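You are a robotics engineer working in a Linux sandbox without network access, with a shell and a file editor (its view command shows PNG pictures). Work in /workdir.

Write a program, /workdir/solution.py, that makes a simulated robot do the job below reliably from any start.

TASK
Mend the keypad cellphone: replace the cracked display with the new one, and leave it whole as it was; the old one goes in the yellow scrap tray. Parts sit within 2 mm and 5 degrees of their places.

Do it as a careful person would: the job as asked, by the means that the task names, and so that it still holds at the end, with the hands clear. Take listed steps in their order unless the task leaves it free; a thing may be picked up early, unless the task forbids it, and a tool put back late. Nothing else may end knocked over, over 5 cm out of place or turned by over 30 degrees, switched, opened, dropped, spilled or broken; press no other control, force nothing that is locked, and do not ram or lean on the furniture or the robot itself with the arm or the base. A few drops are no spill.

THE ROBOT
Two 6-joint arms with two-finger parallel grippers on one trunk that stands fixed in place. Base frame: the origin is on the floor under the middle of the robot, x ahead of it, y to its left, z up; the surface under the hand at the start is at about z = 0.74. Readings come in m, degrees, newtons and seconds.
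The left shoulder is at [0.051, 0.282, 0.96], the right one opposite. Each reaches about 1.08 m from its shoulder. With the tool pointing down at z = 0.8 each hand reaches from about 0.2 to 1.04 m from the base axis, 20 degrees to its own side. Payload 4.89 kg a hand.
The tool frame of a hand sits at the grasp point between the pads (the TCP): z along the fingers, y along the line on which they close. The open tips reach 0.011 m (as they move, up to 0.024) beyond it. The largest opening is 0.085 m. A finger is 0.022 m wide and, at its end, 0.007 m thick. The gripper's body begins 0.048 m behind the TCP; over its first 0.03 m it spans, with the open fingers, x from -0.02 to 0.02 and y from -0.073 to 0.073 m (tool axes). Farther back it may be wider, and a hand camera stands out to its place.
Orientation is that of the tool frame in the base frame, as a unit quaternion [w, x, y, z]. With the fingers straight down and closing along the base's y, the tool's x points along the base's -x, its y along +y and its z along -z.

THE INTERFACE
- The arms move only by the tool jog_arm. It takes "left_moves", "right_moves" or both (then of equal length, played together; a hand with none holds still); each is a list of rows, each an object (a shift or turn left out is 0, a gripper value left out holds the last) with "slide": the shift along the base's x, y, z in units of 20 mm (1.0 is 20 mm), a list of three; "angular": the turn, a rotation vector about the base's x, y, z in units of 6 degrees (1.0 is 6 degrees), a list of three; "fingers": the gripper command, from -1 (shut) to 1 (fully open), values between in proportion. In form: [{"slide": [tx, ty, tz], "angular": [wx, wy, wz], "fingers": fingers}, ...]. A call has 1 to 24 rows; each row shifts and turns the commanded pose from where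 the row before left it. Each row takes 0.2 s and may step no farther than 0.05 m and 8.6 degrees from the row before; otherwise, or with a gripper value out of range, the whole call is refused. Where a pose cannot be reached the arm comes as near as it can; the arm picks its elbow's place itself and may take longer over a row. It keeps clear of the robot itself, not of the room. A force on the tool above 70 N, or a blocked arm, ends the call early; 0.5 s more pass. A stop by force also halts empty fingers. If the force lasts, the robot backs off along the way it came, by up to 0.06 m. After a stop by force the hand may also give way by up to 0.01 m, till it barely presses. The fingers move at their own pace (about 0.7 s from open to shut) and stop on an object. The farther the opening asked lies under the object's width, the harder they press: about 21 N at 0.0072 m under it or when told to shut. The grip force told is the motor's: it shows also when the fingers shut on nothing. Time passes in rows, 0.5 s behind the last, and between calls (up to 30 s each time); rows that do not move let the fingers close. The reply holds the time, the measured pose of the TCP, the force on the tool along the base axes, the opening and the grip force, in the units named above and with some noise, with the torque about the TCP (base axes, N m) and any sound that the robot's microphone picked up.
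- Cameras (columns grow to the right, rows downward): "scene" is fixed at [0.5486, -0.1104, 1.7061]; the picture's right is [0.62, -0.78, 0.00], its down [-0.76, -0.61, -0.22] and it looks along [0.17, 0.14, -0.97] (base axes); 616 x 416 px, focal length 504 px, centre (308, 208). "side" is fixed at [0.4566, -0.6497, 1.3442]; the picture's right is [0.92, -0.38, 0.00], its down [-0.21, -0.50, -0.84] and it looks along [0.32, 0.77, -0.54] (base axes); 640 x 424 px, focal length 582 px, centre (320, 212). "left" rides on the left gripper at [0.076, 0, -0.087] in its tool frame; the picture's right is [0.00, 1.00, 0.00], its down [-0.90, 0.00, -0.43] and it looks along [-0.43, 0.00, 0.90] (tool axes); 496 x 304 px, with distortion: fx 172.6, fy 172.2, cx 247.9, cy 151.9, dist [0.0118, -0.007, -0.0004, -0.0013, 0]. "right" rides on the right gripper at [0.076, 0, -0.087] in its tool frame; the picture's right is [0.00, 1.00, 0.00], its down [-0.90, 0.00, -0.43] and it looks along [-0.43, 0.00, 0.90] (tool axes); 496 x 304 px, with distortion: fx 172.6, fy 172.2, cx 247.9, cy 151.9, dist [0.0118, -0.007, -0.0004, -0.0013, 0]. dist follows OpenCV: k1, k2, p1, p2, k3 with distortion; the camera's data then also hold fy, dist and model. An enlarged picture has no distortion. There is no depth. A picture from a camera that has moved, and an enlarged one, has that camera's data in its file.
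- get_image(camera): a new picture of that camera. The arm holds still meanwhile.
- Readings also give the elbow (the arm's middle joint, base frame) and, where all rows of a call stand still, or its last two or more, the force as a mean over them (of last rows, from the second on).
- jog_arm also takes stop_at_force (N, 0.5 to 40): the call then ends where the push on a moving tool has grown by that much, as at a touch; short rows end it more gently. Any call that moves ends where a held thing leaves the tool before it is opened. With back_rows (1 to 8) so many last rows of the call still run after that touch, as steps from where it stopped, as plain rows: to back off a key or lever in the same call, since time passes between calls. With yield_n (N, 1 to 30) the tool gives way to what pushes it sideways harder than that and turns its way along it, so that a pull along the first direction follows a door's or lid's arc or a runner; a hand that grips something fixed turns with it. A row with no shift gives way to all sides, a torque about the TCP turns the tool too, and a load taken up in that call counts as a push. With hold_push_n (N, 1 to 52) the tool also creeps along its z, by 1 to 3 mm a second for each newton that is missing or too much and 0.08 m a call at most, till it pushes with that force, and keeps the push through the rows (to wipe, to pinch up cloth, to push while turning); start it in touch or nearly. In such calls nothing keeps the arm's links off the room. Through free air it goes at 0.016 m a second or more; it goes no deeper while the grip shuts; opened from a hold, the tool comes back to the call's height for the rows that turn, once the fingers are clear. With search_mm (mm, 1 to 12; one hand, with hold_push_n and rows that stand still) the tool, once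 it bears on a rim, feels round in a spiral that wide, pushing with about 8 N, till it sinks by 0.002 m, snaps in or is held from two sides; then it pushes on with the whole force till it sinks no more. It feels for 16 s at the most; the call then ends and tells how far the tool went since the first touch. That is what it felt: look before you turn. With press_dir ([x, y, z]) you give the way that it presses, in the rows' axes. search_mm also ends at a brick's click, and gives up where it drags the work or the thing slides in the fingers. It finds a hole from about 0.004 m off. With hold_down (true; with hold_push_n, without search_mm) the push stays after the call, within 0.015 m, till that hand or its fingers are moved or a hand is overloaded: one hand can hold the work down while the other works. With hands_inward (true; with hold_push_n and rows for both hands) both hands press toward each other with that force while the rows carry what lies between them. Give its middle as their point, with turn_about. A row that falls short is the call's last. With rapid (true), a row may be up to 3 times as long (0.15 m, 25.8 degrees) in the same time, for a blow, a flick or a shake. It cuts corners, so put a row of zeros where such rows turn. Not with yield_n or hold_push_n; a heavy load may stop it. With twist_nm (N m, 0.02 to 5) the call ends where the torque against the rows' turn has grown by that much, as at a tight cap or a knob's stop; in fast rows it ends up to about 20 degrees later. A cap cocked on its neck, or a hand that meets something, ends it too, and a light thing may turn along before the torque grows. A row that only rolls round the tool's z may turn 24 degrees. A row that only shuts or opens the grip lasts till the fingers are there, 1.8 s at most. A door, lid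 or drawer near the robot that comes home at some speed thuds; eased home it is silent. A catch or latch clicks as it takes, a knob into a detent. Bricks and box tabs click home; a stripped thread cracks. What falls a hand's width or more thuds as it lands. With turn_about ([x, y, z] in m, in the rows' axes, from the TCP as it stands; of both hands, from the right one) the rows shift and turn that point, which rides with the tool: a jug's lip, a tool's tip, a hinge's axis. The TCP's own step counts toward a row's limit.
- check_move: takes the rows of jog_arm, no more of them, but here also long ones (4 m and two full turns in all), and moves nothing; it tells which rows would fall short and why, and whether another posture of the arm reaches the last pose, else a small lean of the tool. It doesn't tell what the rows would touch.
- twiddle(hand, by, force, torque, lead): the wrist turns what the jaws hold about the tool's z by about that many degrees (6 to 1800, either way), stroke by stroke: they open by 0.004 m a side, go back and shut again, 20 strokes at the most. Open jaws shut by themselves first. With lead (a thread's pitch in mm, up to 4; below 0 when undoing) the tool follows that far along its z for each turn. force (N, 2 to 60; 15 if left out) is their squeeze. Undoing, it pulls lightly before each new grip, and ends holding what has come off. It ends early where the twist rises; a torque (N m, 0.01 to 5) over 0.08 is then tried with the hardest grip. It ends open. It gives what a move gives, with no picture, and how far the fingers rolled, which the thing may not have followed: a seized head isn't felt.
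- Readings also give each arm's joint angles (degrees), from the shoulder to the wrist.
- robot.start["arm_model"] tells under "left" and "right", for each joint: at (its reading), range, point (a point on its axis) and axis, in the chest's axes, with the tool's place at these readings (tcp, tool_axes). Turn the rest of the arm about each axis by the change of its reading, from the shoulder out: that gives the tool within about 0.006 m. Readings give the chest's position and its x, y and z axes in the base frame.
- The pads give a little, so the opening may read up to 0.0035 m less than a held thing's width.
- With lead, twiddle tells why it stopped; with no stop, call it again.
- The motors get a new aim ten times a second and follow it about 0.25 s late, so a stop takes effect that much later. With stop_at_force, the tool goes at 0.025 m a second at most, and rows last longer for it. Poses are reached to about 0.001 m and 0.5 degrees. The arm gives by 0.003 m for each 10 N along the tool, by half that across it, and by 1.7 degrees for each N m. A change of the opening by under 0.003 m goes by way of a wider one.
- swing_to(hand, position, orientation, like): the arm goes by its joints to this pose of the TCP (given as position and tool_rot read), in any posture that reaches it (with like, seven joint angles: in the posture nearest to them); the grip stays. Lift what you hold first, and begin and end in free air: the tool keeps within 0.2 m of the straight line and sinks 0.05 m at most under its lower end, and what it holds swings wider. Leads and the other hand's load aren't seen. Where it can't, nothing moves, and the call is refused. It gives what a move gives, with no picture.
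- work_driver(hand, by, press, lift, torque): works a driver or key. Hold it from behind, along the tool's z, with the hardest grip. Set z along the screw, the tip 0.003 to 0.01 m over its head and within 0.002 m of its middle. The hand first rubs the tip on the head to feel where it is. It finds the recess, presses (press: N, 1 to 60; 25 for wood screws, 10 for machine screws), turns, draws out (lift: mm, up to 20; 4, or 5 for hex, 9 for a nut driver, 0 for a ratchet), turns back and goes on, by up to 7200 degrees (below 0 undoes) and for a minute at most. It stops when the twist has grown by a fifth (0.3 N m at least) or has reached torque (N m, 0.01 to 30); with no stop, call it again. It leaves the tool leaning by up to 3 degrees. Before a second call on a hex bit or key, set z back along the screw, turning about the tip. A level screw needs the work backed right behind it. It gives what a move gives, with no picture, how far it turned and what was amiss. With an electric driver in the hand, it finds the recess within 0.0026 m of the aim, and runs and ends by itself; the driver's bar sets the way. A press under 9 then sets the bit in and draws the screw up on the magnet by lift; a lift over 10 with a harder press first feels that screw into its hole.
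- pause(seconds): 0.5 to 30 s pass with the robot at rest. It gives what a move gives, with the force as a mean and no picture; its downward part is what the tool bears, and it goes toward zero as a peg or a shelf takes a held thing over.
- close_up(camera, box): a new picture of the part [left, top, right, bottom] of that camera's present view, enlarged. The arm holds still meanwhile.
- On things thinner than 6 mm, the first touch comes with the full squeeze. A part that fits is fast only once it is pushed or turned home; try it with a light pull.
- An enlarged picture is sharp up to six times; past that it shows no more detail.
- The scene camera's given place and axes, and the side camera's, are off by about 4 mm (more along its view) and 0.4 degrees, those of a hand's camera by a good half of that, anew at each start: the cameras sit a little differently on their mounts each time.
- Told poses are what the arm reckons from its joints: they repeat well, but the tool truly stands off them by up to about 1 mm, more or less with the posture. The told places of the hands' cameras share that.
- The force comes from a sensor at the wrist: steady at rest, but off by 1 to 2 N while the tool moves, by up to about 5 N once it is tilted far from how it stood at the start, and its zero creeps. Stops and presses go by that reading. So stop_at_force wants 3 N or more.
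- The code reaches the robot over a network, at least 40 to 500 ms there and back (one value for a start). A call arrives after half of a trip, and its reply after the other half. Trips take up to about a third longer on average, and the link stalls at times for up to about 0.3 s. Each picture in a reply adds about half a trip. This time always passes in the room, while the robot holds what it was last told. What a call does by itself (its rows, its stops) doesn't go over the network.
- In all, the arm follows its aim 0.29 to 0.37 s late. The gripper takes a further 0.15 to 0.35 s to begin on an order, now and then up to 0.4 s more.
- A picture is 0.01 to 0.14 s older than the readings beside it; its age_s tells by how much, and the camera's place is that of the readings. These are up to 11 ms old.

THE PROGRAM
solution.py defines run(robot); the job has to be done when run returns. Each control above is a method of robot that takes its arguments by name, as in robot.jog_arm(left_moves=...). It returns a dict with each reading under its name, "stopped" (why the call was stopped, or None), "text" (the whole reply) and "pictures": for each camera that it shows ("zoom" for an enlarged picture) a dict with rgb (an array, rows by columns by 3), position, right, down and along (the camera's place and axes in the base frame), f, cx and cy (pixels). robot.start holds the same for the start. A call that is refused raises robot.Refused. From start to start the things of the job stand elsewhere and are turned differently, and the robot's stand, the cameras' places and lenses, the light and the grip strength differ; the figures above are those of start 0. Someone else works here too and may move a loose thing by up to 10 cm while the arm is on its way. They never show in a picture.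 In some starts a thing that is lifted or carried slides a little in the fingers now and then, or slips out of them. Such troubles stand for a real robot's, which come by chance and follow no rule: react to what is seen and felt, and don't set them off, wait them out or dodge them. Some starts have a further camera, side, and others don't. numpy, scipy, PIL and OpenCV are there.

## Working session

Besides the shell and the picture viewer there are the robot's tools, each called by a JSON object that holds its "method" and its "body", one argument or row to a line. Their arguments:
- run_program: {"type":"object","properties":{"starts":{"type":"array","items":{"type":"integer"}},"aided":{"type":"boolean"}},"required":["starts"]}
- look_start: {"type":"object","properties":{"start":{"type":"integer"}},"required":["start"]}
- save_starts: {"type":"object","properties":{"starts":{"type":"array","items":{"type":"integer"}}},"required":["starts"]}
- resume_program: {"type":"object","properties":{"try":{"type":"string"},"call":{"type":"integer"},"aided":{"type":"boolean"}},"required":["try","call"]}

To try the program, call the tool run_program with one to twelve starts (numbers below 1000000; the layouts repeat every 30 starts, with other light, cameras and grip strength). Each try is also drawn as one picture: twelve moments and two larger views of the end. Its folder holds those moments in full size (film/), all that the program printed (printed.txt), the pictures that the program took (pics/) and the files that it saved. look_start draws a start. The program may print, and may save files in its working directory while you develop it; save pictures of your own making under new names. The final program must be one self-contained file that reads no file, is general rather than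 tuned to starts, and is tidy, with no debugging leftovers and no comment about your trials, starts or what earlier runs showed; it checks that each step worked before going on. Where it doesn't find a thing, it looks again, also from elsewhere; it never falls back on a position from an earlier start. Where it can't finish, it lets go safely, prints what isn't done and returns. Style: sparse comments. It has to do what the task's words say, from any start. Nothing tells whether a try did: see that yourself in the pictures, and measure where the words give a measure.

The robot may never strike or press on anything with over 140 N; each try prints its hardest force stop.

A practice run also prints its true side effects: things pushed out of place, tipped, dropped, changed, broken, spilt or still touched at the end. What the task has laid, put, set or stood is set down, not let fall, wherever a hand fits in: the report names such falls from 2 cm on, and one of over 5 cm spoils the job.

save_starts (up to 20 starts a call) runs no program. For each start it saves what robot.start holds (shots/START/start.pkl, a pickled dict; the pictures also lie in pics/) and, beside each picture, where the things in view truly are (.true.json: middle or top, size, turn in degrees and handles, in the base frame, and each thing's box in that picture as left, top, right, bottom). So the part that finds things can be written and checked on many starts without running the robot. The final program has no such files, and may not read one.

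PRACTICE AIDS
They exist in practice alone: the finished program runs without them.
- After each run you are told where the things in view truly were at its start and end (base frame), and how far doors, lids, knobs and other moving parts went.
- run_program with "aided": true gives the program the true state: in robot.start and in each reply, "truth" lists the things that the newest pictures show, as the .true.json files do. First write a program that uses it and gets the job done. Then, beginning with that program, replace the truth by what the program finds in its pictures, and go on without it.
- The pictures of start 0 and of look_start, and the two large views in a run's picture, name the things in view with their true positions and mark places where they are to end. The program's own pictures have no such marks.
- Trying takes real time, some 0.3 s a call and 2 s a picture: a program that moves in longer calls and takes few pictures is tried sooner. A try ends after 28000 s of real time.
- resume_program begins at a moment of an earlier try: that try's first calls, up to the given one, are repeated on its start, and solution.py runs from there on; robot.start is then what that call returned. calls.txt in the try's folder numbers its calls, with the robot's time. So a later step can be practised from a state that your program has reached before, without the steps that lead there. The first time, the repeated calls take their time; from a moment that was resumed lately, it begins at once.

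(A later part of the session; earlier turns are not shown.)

{"method": "run_program", "body": {
  "starts": [124,125,126,127,128,129,4817,52903,131072,377411,640258,918364]
}}

```text
start 124: the program ran to its end; ended at 443 s after 328 calls; force stops 0; side effects: none; picture: runs/032_start124/film.png
truly, at the start (base frame, m): keypad middle [0.577, 0.075, 0.778], turned -90.0 degrees; new display middle [0.57, 0.195, 0.756], turned -90.0 degrees; display bracket middle [0.631, 0.075, 0.777], turned -90.0 degrees; phone fascia middle [0.605, 0.075, 0.777], turned -90.0 degrees; cracked display middle [0.631, 0.075, 0.776], turned -90.0 degrees; scrap top [0.605, -0.128, 0.75], turned -90.0 degrees; yellow scrap tray middle [0.605, -0.128, 0.757], turned -90.0 degrees; pink polishing cloth middle [0.59, -0.344, 0.758], its own corners [[0.593, -0.425, 0.741], [0.529, -0.331, 0.741], [0.558, -0.233, 0.752], [0.635, -0.397, 0.741]], 38% lying open; display change leaflet middle [0.883, 0.114, 0.873], turned -91.0 degrees; yellow screen cloth middle [0.584, 0.521, 0.76], its own corners [[0.622, 0.514, 0.741], [0.572, 0.603, 0.741], [0.542, 0.46, 0.745], [0.592, 0.403, 0.742]], 22% lying open; clamped keypad phone middle [0.613, 0.075, 0.761], turned -90.0 degrees; purple lens cloth middle [0.793, -0.41, 0.754], its own corners [[0.819, -0.376, 0.741], [0.78, -0.296, 0.741], [0.655, -0.4, 0.757], [0.773, -0.461, 0.741]], 44% lying open; orange dusting cloth middle [0.829, 0.514, 0.757], its own corners [[0.801, 0.441, 0.752], [0.756, 0.505, 0.741], [0.793, 0.639, 0.744], [0.948, 0.528, 0.741]], 37% lying open; grey repair mat middle [0.615, 0.075, 0.747], turned -90.0 degrees
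truly, at the end (base frame, m): keypad middle [0.576, 0.075, 0.778], turned -90.0 degrees; new display middle [0.631, 0.075, 0.776], turned -90.0 degrees; display bracket middle [0.631, 0.075, 0.777], turned -90.0 degrees; phone fascia middle [0.605, 0.075, 0.777], turned -90.0 degrees; cracked display middle [0.607, -0.128, 0.752], turned -90.0 degrees; scrap top [0.605, -0.128, 0.75], turned -90.0 degrees; pink polishing cloth middle [0.59, -0.344, 0.758], its own corners [[0.593, -0.425, 0.741], [0.529, -0.331, 0.741], [0.558, -0.233, 0.752], [0.635, -0.397, 0.741]], 38% lying open; yellow scrap tray middle [0.605, -0.128, 0.757], turned -90.0 degrees; yellow screen cloth middle [0.584, 0.521, 0.76], its own corners [[0.622, 0.514, 0.741], [0.572, 0.603, 0.741], [0.542, 0.46, 0.745], [0.592, 0.403, 0.742]], 22% lying open; clamped keypad phone middle [0.612, 0.075, 0.761], turned -90.0 degrees; grey repair mat middle [0.615, 0.075, 0.747], turned -90.0 degrees
Trouble: the bracket is not in the fingers.
Trouble: the bracket is not in the fingers.
The phone is mended.

start 125: the program ran to its end; ended at 290 s after 224 calls; force stops 0; side effects: none; picture: runs/032_start125/film.png
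truly, at the start (base frame, m): keypad middle [0.727, -0.025, 0.778], turned -90.0 degrees; new display middle [0.72, 0.095, 0.756], turned -90.0 degrees; display bracket middle [0.781, -0.025, 0.777], turned -90.0 degrees; phone fascia middle [0.755, -0.025, 0.777], turned -90.0 degrees; cracked display middle [0.781, -0.025, 0.776], turned -90.0 degrees; scrap top [0.755, -0.228, 0.75], turned -90.0 degrees; pink polishing cloth middle [0.74, -0.444, 0.758], its own corners [[0.743, -0.524, 0.741], [0.68, -0.43, 0.741], [0.709, -0.333, 0.752], [0.785, -0.497, 0.741]], 38% lying open; yellow scrap tray middle [0.755, -0.228, 0.757], turned -90.0 degrees; yellow screen cloth middle [0.734, 0.421, 0.76], its own corners [[0.772, 0.414, 0.741], [0.722, 0.503, 0.741], [0.691, 0.361, 0.745], [0.742, 0.303, 0.742]], 22% lying open; clamped keypad phone middle [0.763, -0.025, 0.761], turned -90.0 degrees; grey repair mat middle [0.765, -0.025, 0.747], turned -90.0 degrees
truly, at the end (base frame, m): keypad middle [0.727, -0.025, 0.778], turned -90.0 degrees; new display middle [0.781, -0.025, 0.776], turned -90.0 degrees; display bracket middle [0.781, -0.024, 0.777], turned -90.0 degrees; phone fascia middle [0.755, -0.025, 0.777], turned -90.0 degrees; cracked display middle [0.757, -0.228, 0.752], turned -90.0 degrees; scrap top [0.755, -0.228, 0.75], turned -90.0 degrees
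The phone is mended.

start 126: the program ran to its end; ended at 332 s after 223 calls; force stops 0; side effects: none; picture: runs/032_start126/film.png
truly, at the start (base frame, m): keypad middle [0.727, 0.125, 0.778], turned -90.0 degrees; new display middle [0.72, 0.245, 0.756], turned -90.0 degrees; display bracket middle [0.781, 0.125, 0.777], turned -90.0 degrees; phone fascia middle [0.755, 0.125, 0.777], turned -90.0 degrees; cracked display middle [0.781, 0.125, 0.776], turned -90.0 degrees; scrap top [0.755, -0.078, 0.75], turned -90.0 degrees; clamped keypad phone middle [0.763, 0.125, 0.761], turned -90.0 degrees; grey repair mat middle [0.765, 0.125, 0.747], turned -90.0 degrees; yellow scrap tray middle [0.755, -0.078, 0.757], turned -90.0 degrees; yellow screen cloth middle [0.734, 0.571, 0.76], its own corners [[0.772, 0.564, 0.741], [0.722, 0.653, 0.741], [0.692, 0.51, 0.745], [0.742, 0.453, 0.742]], 22% lying open; pink polishing cloth middle [0.74, -0.294, 0.758], its own corners [[0.743, -0.375, 0.741], [0.679, -0.281, 0.741], [0.708, -0.183, 0.752], [0.785, -0.347, 0.741]], 38% lying open
truly, at the end (base frame, m): keypad middle [0.726, 0.125, 0.778], turned -90.0 degrees; new display middle [0.781, 0.125, 0.776], turned -90.0 degrees; display bracket middle [0.781, 0.125, 0.777], turned -90.0 degrees; phone fascia middle [0.755, 0.125, 0.777], turned -90.0 degrees; cracked display middle [0.757, -0.078, 0.752], turned -90.0 degrees; scrap top [0.755, -0.078, 0.75], turned -90.0 degrees
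The phone is mended.

start 127: the program ran to its end; ended at 390 s after 266 calls; force stops 0; side effects: none; picture: runs/032_start127/film.png
truly, at the start (base frame, m): keypad middle [0.627, -0.025, 0.778], turned -90.0 degrees; new display middle [0.62, 0.095, 0.756], turned -90.0 degrees; display bracket middle [0.681, -0.025, 0.777], turned -90.0 degrees; phone fascia middle [0.655, -0.025, 0.777], turned -90.0 degrees; cracked display middle [0.681, -0.025, 0.776], turned -90.0 degrees; scrap top [0.655, -0.228, 0.75], turned -90.0 degrees; yellow scrap tray middle [0.655, -0.228, 0.757], turned -90.0 degrees; pink polishing cloth middle [0.64, -0.444, 0.758], its own corners [[0.643, -0.524, 0.741], [0.58, -0.43, 0.741], [0.609, -0.333, 0.752], [0.685, -0.497, 0.741]], 38% lying open; purple lens cloth middle [0.843, -0.51, 0.754], its own corners [[0.869, -0.476, 0.741], [0.83, -0.396, 0.741], [0.705, -0.499, 0.757], [0.823, -0.561, 0.741]], 44% lying open; clamped keypad phone middle [0.663, -0.025, 0.761], turned -90.0 degrees; grey repair mat middle [0.665, -0.025, 0.747], turned -90.0 degrees; yellow screen cloth middle [0.634, 0.421, 0.76], its own corners [[0.672, 0.414, 0.741], [0.622, 0.503, 0.741], [0.591, 0.36, 0.745], [0.642, 0.303, 0.742]], 22% lying open
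truly, at the end (base frame, m): keypad middle [0.626, -0.025, 0.778], turned -90.0 degrees; new display middle [0.681, -0.024, 0.776], turned -90.0 degrees; display bracket middle [0.681, -0.025, 0.777], turned -90.0 degrees; phone fascia middle [0.655, -0.025, 0.777], turned -90.0 degrees; cracked display middle [0.657, -0.228, 0.752], turned -90.0 degrees; scrap top [0.655, -0.228, 0.75], turned -90.0 degrees; yellow screen cloth middle [0.634, 0.421, 0.76], its own corners [[0.672, 0.414, 0.741], [0.622, 0.503, 0.741], [0.591, 0.36, 0.745], [0.642, 0.303, 0.742]], 22% lying open; yellow scrap tray middle [0.655, -0.228, 0.757], turned -90.0 degrees; pink polishing cloth middle [0.64, -0.444, 0.758], its own corners [[0.643, -0.524, 0.741], [0.58, -0.43, 0.741], [0.609, -0.333, 0.752], [0.685, -0.497, 0.741]], 38% lying open
Trouble: the bracket is no longer seen where it was.
The phone is mended.

start 128: the program ran to its end; ended at 346 s after 226 calls; force stops 0; side effects: none; picture: runs/032_start128/film.png
truly, at the start (base frame, m): keypad middle [0.677, -0.025, 0.778], turned -90.0 degrees; new display middle [0.67, 0.095, 0.756], turned -90.0 degrees; display bracket middle [0.731, -0.025, 0.777], turned -90.0 degrees; phone fascia middle [0.705, -0.025, 0.777], turned -90.0 degrees; cracked display middle [0.731, -0.025, 0.776], turned -90.0 degrees; scrap top [0.705, -0.228, 0.75], turned -90.0 degrees; yellow scrap tray middle [0.705, -0.228, 0.757], turned -90.0 degrees; pink polishing cloth middle [0.69, -0.444, 0.758], its own corners [[0.693, -0.525, 0.741], [0.629, -0.431, 0.741], [0.658, -0.333, 0.752], [0.735, -0.497, 0.741]], 38% lying open; yellow screen cloth middle [0.684, 0.421, 0.76], its own corners [[0.722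, 0.414, 0.741], [0.672, 0.503, 0.741], [0.642, 0.36, 0.745], [0.692, 0.303, 0.742]], 22% lying open; clamped keypad phone middle [0.713, -0.025, 0.761], turned -90.0 degrees; grey repair mat middle [0.715, -0.025, 0.747], turned -90.0 degrees; display change leaflet middle [0.969, 0.08, 0.873], turned -91.0 degrees
truly, at the end (base frame, m): keypad middle [0.677, -0.025, 0.778], turned -90.0 degrees; new display middle [0.731, -0.025, 0.776], turned -90.0 degrees; display bracket middle [0.731, -0.025, 0.777], turned -90.0 degrees; phone fascia middle [0.705, -0.025, 0.777], turned -90.0 degrees; cracked display middle [0.707, -0.228, 0.752], turned -90.0 degrees; scrap top [0.705, -0.228, 0.75], turned -90.0 degrees; yellow screen cloth middle [0.684, 0.421, 0.76], its own corners [[0.722, 0.414, 0.741], [0.672, 0.503, 0.741], [0.642, 0.36, 0.745], [0.692, 0.303, 0.742]], 22% lying open; yellow scrap tray middle [0.705, -0.228, 0.757], turned -90.0 degrees; pink polishing cloth middle [0.69, -0.444, 0.758], its own corners [[0.693, -0.525, 0.741], [0.629, -0.431, 0.741], [0.658, -0.333, 0.752], [0.735, -0.497, 0.741]], 38% lying open
The phone is mended.

start 129: the program ran to its end; ended at 388 s after 303 calls; force stops 0; side effects: none; picture: runs/032_start129/film.png
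truly, at the start (base frame, m): keypad middle [0.577, 0.125, 0.778], turned -90.0 degrees; new display middle [0.57, 0.245, 0.756], turned -90.0 degrees; display bracket middle [0.631, 0.125, 0.777], turned -90.0 degrees; phone fascia middle [0.605, 0.125, 0.777], turned -90.0 degrees; cracked display middle [0.631, 0.125, 0.776], turned -90.0 degrees; scrap top [0.605, -0.078, 0.75], turned -90.0 degrees; yellow scrap tray middle [0.605, -0.078, 0.757], turned -90.0 degrees; display change leaflet middle [0.883, 0.011, 0.873], turned -96.0 degrees; clamped keypad phone middle [0.613, 0.125, 0.761], turned -90.0 degrees; pink polishing cloth middle [0.59, -0.294, 0.758], its own corners [[0.593, -0.375, 0.741], [0.529, -0.281, 0.741], [0.558, -0.183, 0.752], [0.635, -0.347, 0.741]], 38% lying open; grey repair mat middle [0.615, 0.125, 0.747], turned -90.0 degrees; yellow screen cloth middle [0.584, 0.571, 0.76], its own corners [[0.622, 0.564, 0.741], [0.572, 0.653, 0.741], [0.542, 0.51, 0.745], [0.592, 0.453, 0.742]], 22% lying open; purple lens cloth middle [0.793, -0.36, 0.754], its own corners [[0.819, -0.326, 0.741], [0.78, -0.246, 0.741], [0.655, -0.35, 0.757], [0.773, -0.411, 0.741]], 44% lying open; orange dusting cloth middle [0.829, 0.564, 0.757], its own corners [[0.801, 0.491, 0.752], [0.756, 0.555, 0.741], [0.793, 0.689, 0.744], [0.948, 0.578, 0.741]], 37% lying open
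truly, at the end (base frame, m): keypad middle [0.576, 0.125, 0.778], turned -90.0 degrees; new display middle [0.631, 0.125, 0.776], turned -90.0 degrees; display bracket middle [0.631, 0.125, 0.777], turned -90.0 degrees; phone fascia middle [0.605, 0.125, 0.777], turned -90.0 degrees; cracked display middle [0.607, -0.078, 0.752], turned -90.0 degrees; scrap top [0.605, -0.078, 0.75], turned -90.0 degrees; pink polishing cloth middle [0.59, -0.294, 0.758], its own corners [[0.593, -0.375, 0.741], [0.529, -0.281, 0.741], [0.558, -0.183, 0.752], [0.635, -0.347, 0.741]], 38% lying open; clamped keypad phone middle [0.612, 0.125, 0.761], turned -90.0 degrees; grey repair mat middle [0.615, 0.125, 0.747], turned -90.0 degrees; yellow scrap tray middle [0.605, -0.078, 0.757], turned -90.0 degrees; yellow screen cloth middle [0.584, 0.571, 0.76], its own corners [[0.622, 0.564, 0.741], [0.572, 0.653, 0.741], [0.542, 0.51, 0.745], [0.592, 0.453, 0.742]], 22% lying open
Trouble: the new display is not in the fingers.
The phone is mended.

start 4817: the program ran to its end; ended at 306 s after 224 calls; force stops 0; side effects: none; picture: runs/032_start4817/film.png
truly, at the start (base frame, m): keypad middle [0.627, 0.075, 0.778], turned -90.0 degrees; new display middle [0.62, 0.195, 0.756], turned -90.0 degrees; display bracket middle [0.681, 0.075, 0.777], turned -90.0 degrees; phone fascia middle [0.655, 0.075, 0.777], turned -90.0 degrees; cracked display middle [0.681, 0.075, 0.776], turned -90.0 degrees; scrap top [0.655, -0.128, 0.75], turned -90.0 degrees; pink polishing cloth middle [0.64, -0.344, 0.758], its own corners [[0.643, -0.425, 0.741], [0.579, -0.331, 0.741], [0.608, -0.233, 0.752], [0.685, -0.397, 0.741]], 38% lying open; yellow scrap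 tray middle [0.655, -0.128, 0.757], turned -90.0 degrees; yellow screen cloth middle [0.634, 0.521, 0.76], its own corners [[0.672, 0.514, 0.741], [0.622, 0.603, 0.741], [0.592, 0.46, 0.745], [0.642, 0.403, 0.742]], 22% lying open; orange dusting cloth middle [0.879, 0.514, 0.757], its own corners [[0.851, 0.441, 0.752], [0.806, 0.505, 0.741], [0.843, 0.639, 0.744], [0.998, 0.528, 0.741]], 37% lying open; purple lens cloth middle [0.843, -0.41, 0.754], its own corners [[0.869, -0.376, 0.741], [0.83, -0.296, 0.741], [0.705, -0.4, 0.757], [0.823, -0.461, 0.741]], 44% lying open; display change leaflet middle [0.922, 0.13, 0.873], turned -83.0 degrees; clamped keypad phone middle [0.663, 0.075, 0.761], turned -90.0 degrees; grey repair mat middle [0.665, 0.075, 0.747], turned -90.0 degrees
truly, at the end (base frame, m): keypad middle [0.627, 0.075, 0.778], turned -90.0 degrees; new display middle [0.681, 0.075, 0.776], turned -90.0 degrees; display bracket middle [0.681, 0.075, 0.777], turned -90.0 degrees; phone fascia middle [0.655, 0.075, 0.777], turned -90.0 degrees; cracked display middle [0.657, -0.129, 0.752], turned -90.0 degrees; scrap top [0.655, -0.128, 0.75], turned -90.0 degrees; pink polishing cloth middle [0.64, -0.344, 0.758], its own corners [[0.643, -0.425, 0.741], [0.579, -0.331, 0.741], [0.608, -0.233, 0.752], [0.685, -0.397, 0.741]], 38% lying open; yellow scrap tray middle [0.655, -0.128, 0.757], turned -90.0 degrees; yellow screen cloth middle [0.634, 0.521, 0.76], its own corners [[0.672, 0.514, 0.741], [0.622, 0.603, 0.741], [0.592, 0.46, 0.745], [0.642, 0.403, 0.742]], 22% lying open
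The phone is mended.

start 52903: the program ran to its end; ended at 338 s after 262 calls; force stops 0; side effects: none; picture: runs/032_start52903/film.png
truly, at the start (base frame, m): keypad middle [0.577, 0.025, 0.778], turned -90.0 degrees; new display middle [0.57, 0.145, 0.756], turned -90.0 degrees; display bracket middle [0.631, 0.025, 0.777], turned -90.0 degrees; phone fascia middle [0.605, 0.025, 0.777], turned -90.0 degrees; cracked display middle [0.631, 0.025, 0.776], turned -90.0 degrees; scrap top [0.605, -0.178, 0.75], turned -90.0 degrees; yellow scrap tray middle [0.605, -0.178, 0.757], turned -90.0 degrees; pink polishing cloth middle [0.59, -0.394, 0.758], its own corners [[0.593, -0.475, 0.741], [0.529, -0.381, 0.741], [0.558, -0.283, 0.752], [0.635, -0.447, 0.741]], 38% lying open; yellow screen cloth middle [0.584, 0.471, 0.76], its own corners [[0.622, 0.464, 0.741], [0.572, 0.553, 0.741], [0.542, 0.41, 0.745], [0.592, 0.353, 0.742]], 22% lying open; display change leaflet middle [0.887, -0.011, 0.873], turned -96.0 degrees; purple lens cloth middle [0.793, -0.46, 0.754], its own corners [[0.819, -0.426, 0.741], [0.78, -0.346, 0.741], [0.655, -0.45, 0.757], [0.773, -0.511, 0.741]], 44% lying open; clamped keypad phone middle [0.613, 0.025, 0.761], turned -90.0 degrees; orange dusting cloth middle [0.829, 0.464, 0.757], its own corners [[0.801, 0.391, 0.752], [0.756, 0.455, 0.741], [0.793, 0.589, 0.744], [0.948, 0.478, 0.741]], 37% lying open; grey repair mat middle [0.615, 0.025, 0.747], turned -90.0 degrees
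truly, at the end (base frame, m): keypad middle [0.576, 0.025, 0.778], turned -90.0 degrees; new display middle [0.631, 0.025, 0.776], turned -90.0 degrees; display bracket middle [0.631, 0.025, 0.777], turned -90.0 degrees; phone fascia middle [0.605, 0.025, 0.777], turned -90.0 degrees; cracked display middle [0.607, -0.178, 0.752], turned -90.0 degrees; scrap top [0.605, -0.178, 0.75], turned -90.0 degrees; pink polishing cloth middle [0.59, -0.394, 0.758], its own corners [[0.593, -0.475, 0.741], [0.529, -0.381, 0.741], [0.558, -0.283, 0.752], [0.635, -0.447, 0.741]], 38% lying open; yellow screen cloth middle [0.584, 0.471, 0.76], its own corners [[0.622, 0.464, 0.741], [0.572, 0.553, 0.741], [0.542, 0.41, 0.745], [0.592, 0.353, 0.742]], 22% lying open; yellow scrap tray middle [0.605, -0.178, 0.757], turned -90.0 degrees
Trouble: the bracket is not in the fingers.
Trouble: the cracked display is not in the fingers.
The phone is mended.

start 131072: the program ran to its end; ended at 309 s after 234 calls; force stops 0; side effects: none; picture: runs/032_start131072/film.png
truly, at the start (base frame, m): keypad middle [0.727, 0.075, 0.778], turned -90.0 degrees; new display middle [0.72, 0.195, 0.756], turned -90.0 degrees; display bracket middle [0.781, 0.075, 0.777], turned -90.0 degrees; phone fascia middle [0.755, 0.075, 0.777], turned -90.0 degrees; cracked display middle [0.781, 0.075, 0.776], turned -90.0 degrees; scrap top [0.755, -0.128, 0.75], turned -90.0 degrees; yellow scrap tray middle [0.755, -0.128, 0.757], turned -90.0 degrees; yellow screen cloth middle [0.734, 0.521, 0.76], its own corners [[0.772, 0.514, 0.741], [0.722, 0.603, 0.741], [0.692, 0.46, 0.745], [0.742, 0.403, 0.742]], 22% lying open; clamped keypad phone middle [0.763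, 0.075, 0.761], turned -90.0 degrees; grey repair mat middle [0.765, 0.075, 0.747], turned -90.0 degrees; pink polishing cloth middle [0.74, -0.344, 0.758], its own corners [[0.743, -0.425, 0.741], [0.679, -0.331, 0.741], [0.708, -0.233, 0.752], [0.785, -0.397, 0.741]], 38% lying open
truly, at the end (base frame, m): keypad middle [0.726, 0.075, 0.778], turned -90.0 degrees; new display middle [0.781, 0.075, 0.776], turned -90.0 degrees; display bracket middle [0.781, 0.075, 0.777], turned -90.0 degrees; phone fascia middle [0.755, 0.075, 0.777], turned -90.0 degrees; cracked display middle [0.757, -0.128, 0.752], turned -90.0 degrees; scrap top [0.755, -0.128, 0.75], turned -90.0 degrees
The phone is mended.

start 377411: the program ran to its end; ended at 300 s after 223 calls; force stops 0; side effects: none; picture: runs/032_start377411/film.png
truly, at the start (base frame, m): keypad middle [0.627, -0.025, 0.778], turned -90.0 degrees; new display middle [0.62, 0.095, 0.756], turned -90.0 degrees; display bracket middle [0.681, -0.025, 0.777], turned -90.0 degrees; phone fascia middle [0.655, -0.025, 0.777], turned -90.0 degrees; cracked display middle [0.681, -0.025, 0.776], turned -90.0 degrees; scrap top [0.655, -0.228, 0.75], turned -90.0 degrees; yellow screen cloth middle [0.634, 0.421, 0.76], its own corners [[0.672, 0.414, 0.741], [0.622, 0.503, 0.741], [0.592, 0.36, 0.745], [0.642, 0.303, 0.742]], 22% lying open; yellow scrap tray middle [0.655, -0.228, 0.757], turned -90.0 degrees; orange dusting cloth middle [0.879, 0.414, 0.757], its own corners [[0.851, 0.341, 0.752], [0.806, 0.405, 0.741], [0.843, 0.539, 0.744], [0.998, 0.428, 0.741]], 37% lying open; pink polishing cloth middle [0.64, -0.444, 0.758], its own corners [[0.643, -0.525, 0.741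], [0.579, -0.431, 0.741], [0.608, -0.333, 0.752], [0.685, -0.497, 0.741]], 38% lying open; clamped keypad phone middle [0.663, -0.025, 0.761], turned -90.0 degrees; grey repair mat middle [0.665, -0.025, 0.747], turned -90.0 degrees; display change leaflet middle [0.954, 0.024, 0.873], turned -87.0 degrees
truly, at the end (base frame, m): keypad middle [0.626, -0.025, 0.778], turned -90.0 degrees; new display middle [0.681, -0.025, 0.776], turned -90.0 degrees; display bracket middle [0.681, -0.025, 0.777], turned -90.0 degrees; phone fascia middle [0.655, -0.025, 0.777], turned -90.0 degrees; cracked display middle [0.655, -0.228, 0.752], turned -90.0 degrees; scrap top [0.655, -0.228, 0.75], turned -90.0 degrees; yellow screen cloth middle [0.634, 0.421, 0.76], its own corners [[0.672, 0.414, 0.741], [0.622, 0.503, 0.741], [0.592, 0.36, 0.745], [0.642, 0.303, 0.742]], 22% lying open; yellow scrap tray middle [0.655, -0.228, 0.757], turned -90.0 degrees; pink polishing cloth middle [0.64, -0.444, 0.758], its own corners [[0.643, -0.525, 0.741], [0.579, -0.431, 0.741], [0.608, -0.333, 0.752], [0.685, -0.497, 0.741]], 38% lying open
The phone is mended.

start 640258: the program ran to its end; ended at 311 s after 225 calls; force stops 0; side effects: none; picture: runs/032_start640258/film.png
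truly, at the start (base frame, m): keypad middle [0.576, 0.075, 0.778], turned -90.0 degrees; new display middle [0.57, 0.195, 0.756], turned -90.0 degrees; display bracket middle [0.631, 0.075, 0.777], turned -90.0 degrees; phone fascia middle [0.605, 0.075, 0.777], turned -90.0 degrees; cracked display middle [0.631, 0.075, 0.776], turned -90.0 degrees; scrap top [0.605, -0.128, 0.75], turned -90.0 degrees; yellow scrap tray middle [0.605, -0.128, 0.757], turned -90.0 degrees; clamped keypad phone middle [0.612, 0.075, 0.761], turned -90.0 degrees; grey repair mat middle [0.615, 0.075, 0.747], turned -90.0 degrees; pink polishing cloth middle [0.59, -0.344, 0.758], its own corners [[0.593, -0.424, 0.741], [0.53, -0.33, 0.741], [0.559, -0.233, 0.752], [0.635, -0.397, 0.741]], 38% lying open; yellow screen cloth middle [0.584, 0.521, 0.76], its own corners [[0.621, 0.514, 0.741], [0.571, 0.603, 0.741], [0.541, 0.46, 0.745], [0.592, 0.403, 0.742]], 22% lying open; display change leaflet middle [0.887, 0.091, 0.873], turned -86.0 degrees
truly, at the end (base frame, m): keypad middle [0.576, 0.075, 0.778], turned -90.0 degrees; new display middle [0.631, 0.075, 0.776], turned -90.0 degrees; display bracket middle [0.631, 0.075, 0.777], turned -90.0 degrees; phone fascia middle [0.605, 0.075, 0.777], turned -90.0 degrees; cracked display middle [0.607, -0.128, 0.752], turned -90.0 degrees; scrap top [0.605, -0.128, 0.75], turned -90.0 degrees; pink polishing cloth middle [0.59, -0.344, 0.758], its own corners [[0.593, -0.424, 0.741], [0.53, -0.33, 0.741], [0.559, -0.233, 0.752], [0.635, -0.397, 0.741]], 38% lying open; yellow scrap tray middle [0.605, -0.128, 0.757], turned -90.0 degrees; yellow screen cloth middle [0.584, 0.521, 0.76], its own corners [[0.621, 0.514, 0.741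], [0.571, 0.603, 0.741], [0.541, 0.46, 0.745], [0.592, 0.403, 0.742]], 22% lying open; clamped keypad phone middle [0.612, 0.075, 0.761], turned -90.0 degrees; grey repair mat middle [0.615, 0.075, 0.747], turned -90.0 degrees
The phone is mended.

start 918364: the program ran to its end; ended at 320 s after 224 calls; force stops 0; side effects: none; picture: runs/032_start918364/film.png
truly, at the start (base frame, m): keypad middle [0.577, 0.075, 0.778], turned -90.0 degrees; new display middle [0.57, 0.195, 0.756], turned -90.0 degrees; display bracket middle [0.631, 0.075, 0.777], turned -90.0 degrees; phone fascia middle [0.605, 0.075, 0.777], turned -90.0 degrees; cracked display middle [0.631, 0.075, 0.776], turned -90.0 degrees; scrap top [0.605, -0.128, 0.75], turned -90.0 degrees; yellow screen cloth middle [0.584, 0.521, 0.76], its own corners [[0.622, 0.514, 0.741], [0.572, 0.603, 0.741], [0.542, 0.46, 0.745], [0.592, 0.403, 0.742]], 22% lying open; pink polishing cloth middle [0.59, -0.344, 0.758], its own corners [[0.593, -0.425, 0.741], [0.529, -0.331, 0.741], [0.558, -0.233, 0.752], [0.635, -0.397, 0.741]], 38% lying open; yellow scrap tray middle [0.605, -0.128, 0.757], turned -90.0 degrees; orange dusting cloth middle [0.829, 0.514, 0.757], its own corners [[0.801, 0.441, 0.752], [0.756, 0.505, 0.741], [0.793, 0.639, 0.744], [0.948, 0.528, 0.741]], 37% lying open; clamped keypad phone middle [0.613, 0.075, 0.761], turned -90.0 degrees; grey repair mat middle [0.615, 0.075, 0.747], turned -90.0 degrees; display change leaflet middle [0.883, 0.114, 0.873], turned -91.0 degrees; purple lens cloth middle [0.793, -0.41, 0.754], its own corners [[0.819, -0.376, 0.741], [0.78, -0.296, 0.741], [0.655, -0.4, 0.757], [0.773, -0.461, 0.741]], 44% lying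 open
truly, at the end (base frame, m): keypad middle [0.576, 0.075, 0.778], turned -90.0 degrees; new display middle [0.631, 0.075, 0.776], turned -90.0 degrees; display bracket middle [0.631, 0.075, 0.777], turned -90.0 degrees; phone fascia middle [0.605, 0.075, 0.777], turned -90.0 degrees; cracked display middle [0.608, -0.128, 0.752], turned -90.0 degrees; scrap top [0.605, -0.128, 0.75], turned -90.0 degrees; pink polishing cloth middle [0.59, -0.344, 0.758], its own corners [[0.593, -0.425, 0.741], [0.529, -0.331, 0.741], [0.558, -0.233, 0.752], [0.635, -0.397, 0.741]], 38% lying open; yellow scrap tray middle [0.605, -0.128, 0.757], turned -90.0 degrees; yellow screen cloth middle [0.584, 0.521, 0.76], its own corners [[0.622, 0.514, 0.741], [0.572, 0.603, 0.741], [0.542, 0.46, 0.745], [0.592, 0.403, 0.742]], 22% lying open; clamped keypad phone middle [0.612, 0.075, 0.761], turned -90.0 degrees; grey repair mat middle [0.615, 0.075, 0.747], turned -90.0 degrees
The phone is mended.
```

```bash
cd /workdir && cat > tools/ends.py <<'EOF'
import sys, glob, cv2, numpy as np
tiles = []
for d in sys.argv[1:]:
    f = sorted(glob.glob(f"runs/{d}/pics/*zoom*.png") + glob.glob(f"runs/{d}/pics/*zoom*.jpg"))[-1]
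    im = cv2.imread(f); s = 420 / max(im.shape[:2]); im = cv2.resize(im, None, fx=s, fy=s, interpolation=cv2.INTER_AREA)
    t = np.zeros((420, 420, 3), np.uint8); t[:im.shape[0], :im.shape[1]] = im
    cv2.putText(t, d, (4, 16), 0, 0.5, (0, 255, 255), 1); tiles.append(t)
cv2.imwrite("pics/ends1.png", np.vstack([np.hstack(tiles[k:k + 3]) for k in range(0, len(tiles), 3)]))
EOF
python3 tools/ends.py 030_start105 030_start107 031_start118 031_start121 031_start122 031_start123
```

```text
(no output)
```

View /workdir/pics/ends1.png

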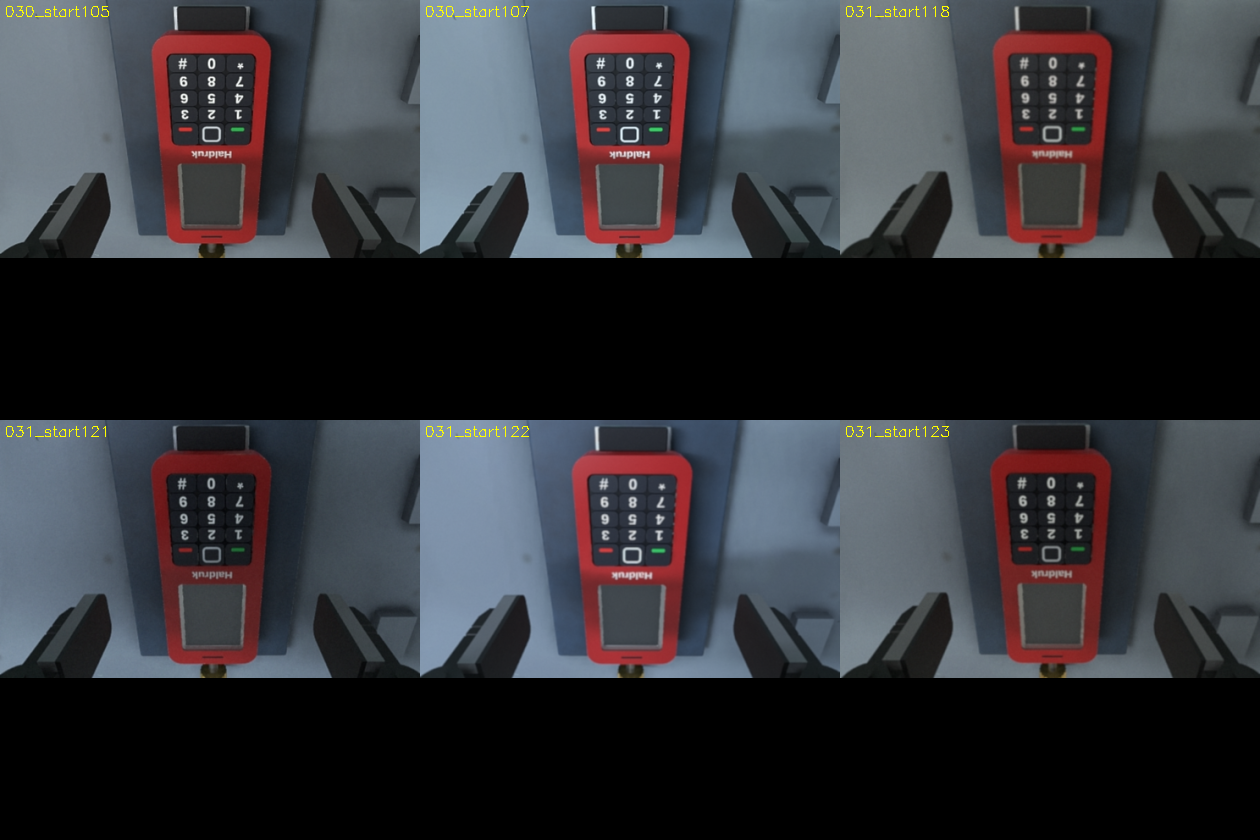

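```bash
cd /workdir && for d in runs/03[012]_start*; do cmp -s solution.py $d/solution.py || echo "differs: $d"; done; ls -d runs/03[012]_start* | wc -l; grep -l "The phone is mended" runs/03[012]_start*/printed.txt | wc -l; grep -E "Trouble|Stopped|Not done" runs/03[012]_start*/printed.txt; echo; grep -n -E "#|^import|^from" solution.py
```

```text
36
36
runs/030_start105/printed.txt:Trouble: the bracket is not in the fingers.
runs/030_start105/printed.txt:Trouble: the bracket is no longer seen where it was.
runs/030_start107/printed.txt:Trouble: the bracket is not in the fingers.
runs/030_start107/printed.txt:Trouble: the fingers don't get down beside the bracket.
runs/030_start107/printed.txt:Trouble: the bracket is not in the fingers.
runs/031_start118/printed.txt:Trouble: the bracket is not in the fingers.
runs/031_start121/printed.txt:Trouble: the cracked display is not in the fingers.
runs/032_start124/printed.txt:Trouble: the bracket is not in the fingers.
runs/032_start124/printed.txt:Trouble: the bracket is not in the fingers.
runs/032_start127/printed.txt:Trouble: the bracket is no longer seen where it was.
runs/032_start129/printed.txt:Trouble: the new display is not in the fingers.
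runs/032_start52903/printed.txt:Trouble: the bracket is not in the fingers.
runs/032_start52903/printed.txt:Trouble: the cracked display is not in the fingers.

2:import collections
3:import contextlib
4:import itertools
6:import cv2
7:import numpy as np
8:from scipy.spatial.transform import Rotation
63:# Heights count from the mat. A part's frame is the middle of its top face, x away from the keys.
544:PHONE_VIEW = 42.0  # from this far along the phone, the camera sees it past a held part
545:RELIEF = [(-78, 78, 50, 11), (-70, 70, 25, 27.5), (-53, -3.5, 22, 37)]  # clamp base, phone, keys
571:    # Moving
596:    # Looking
678:    # Handling
792:    # Steps, each with its check
```

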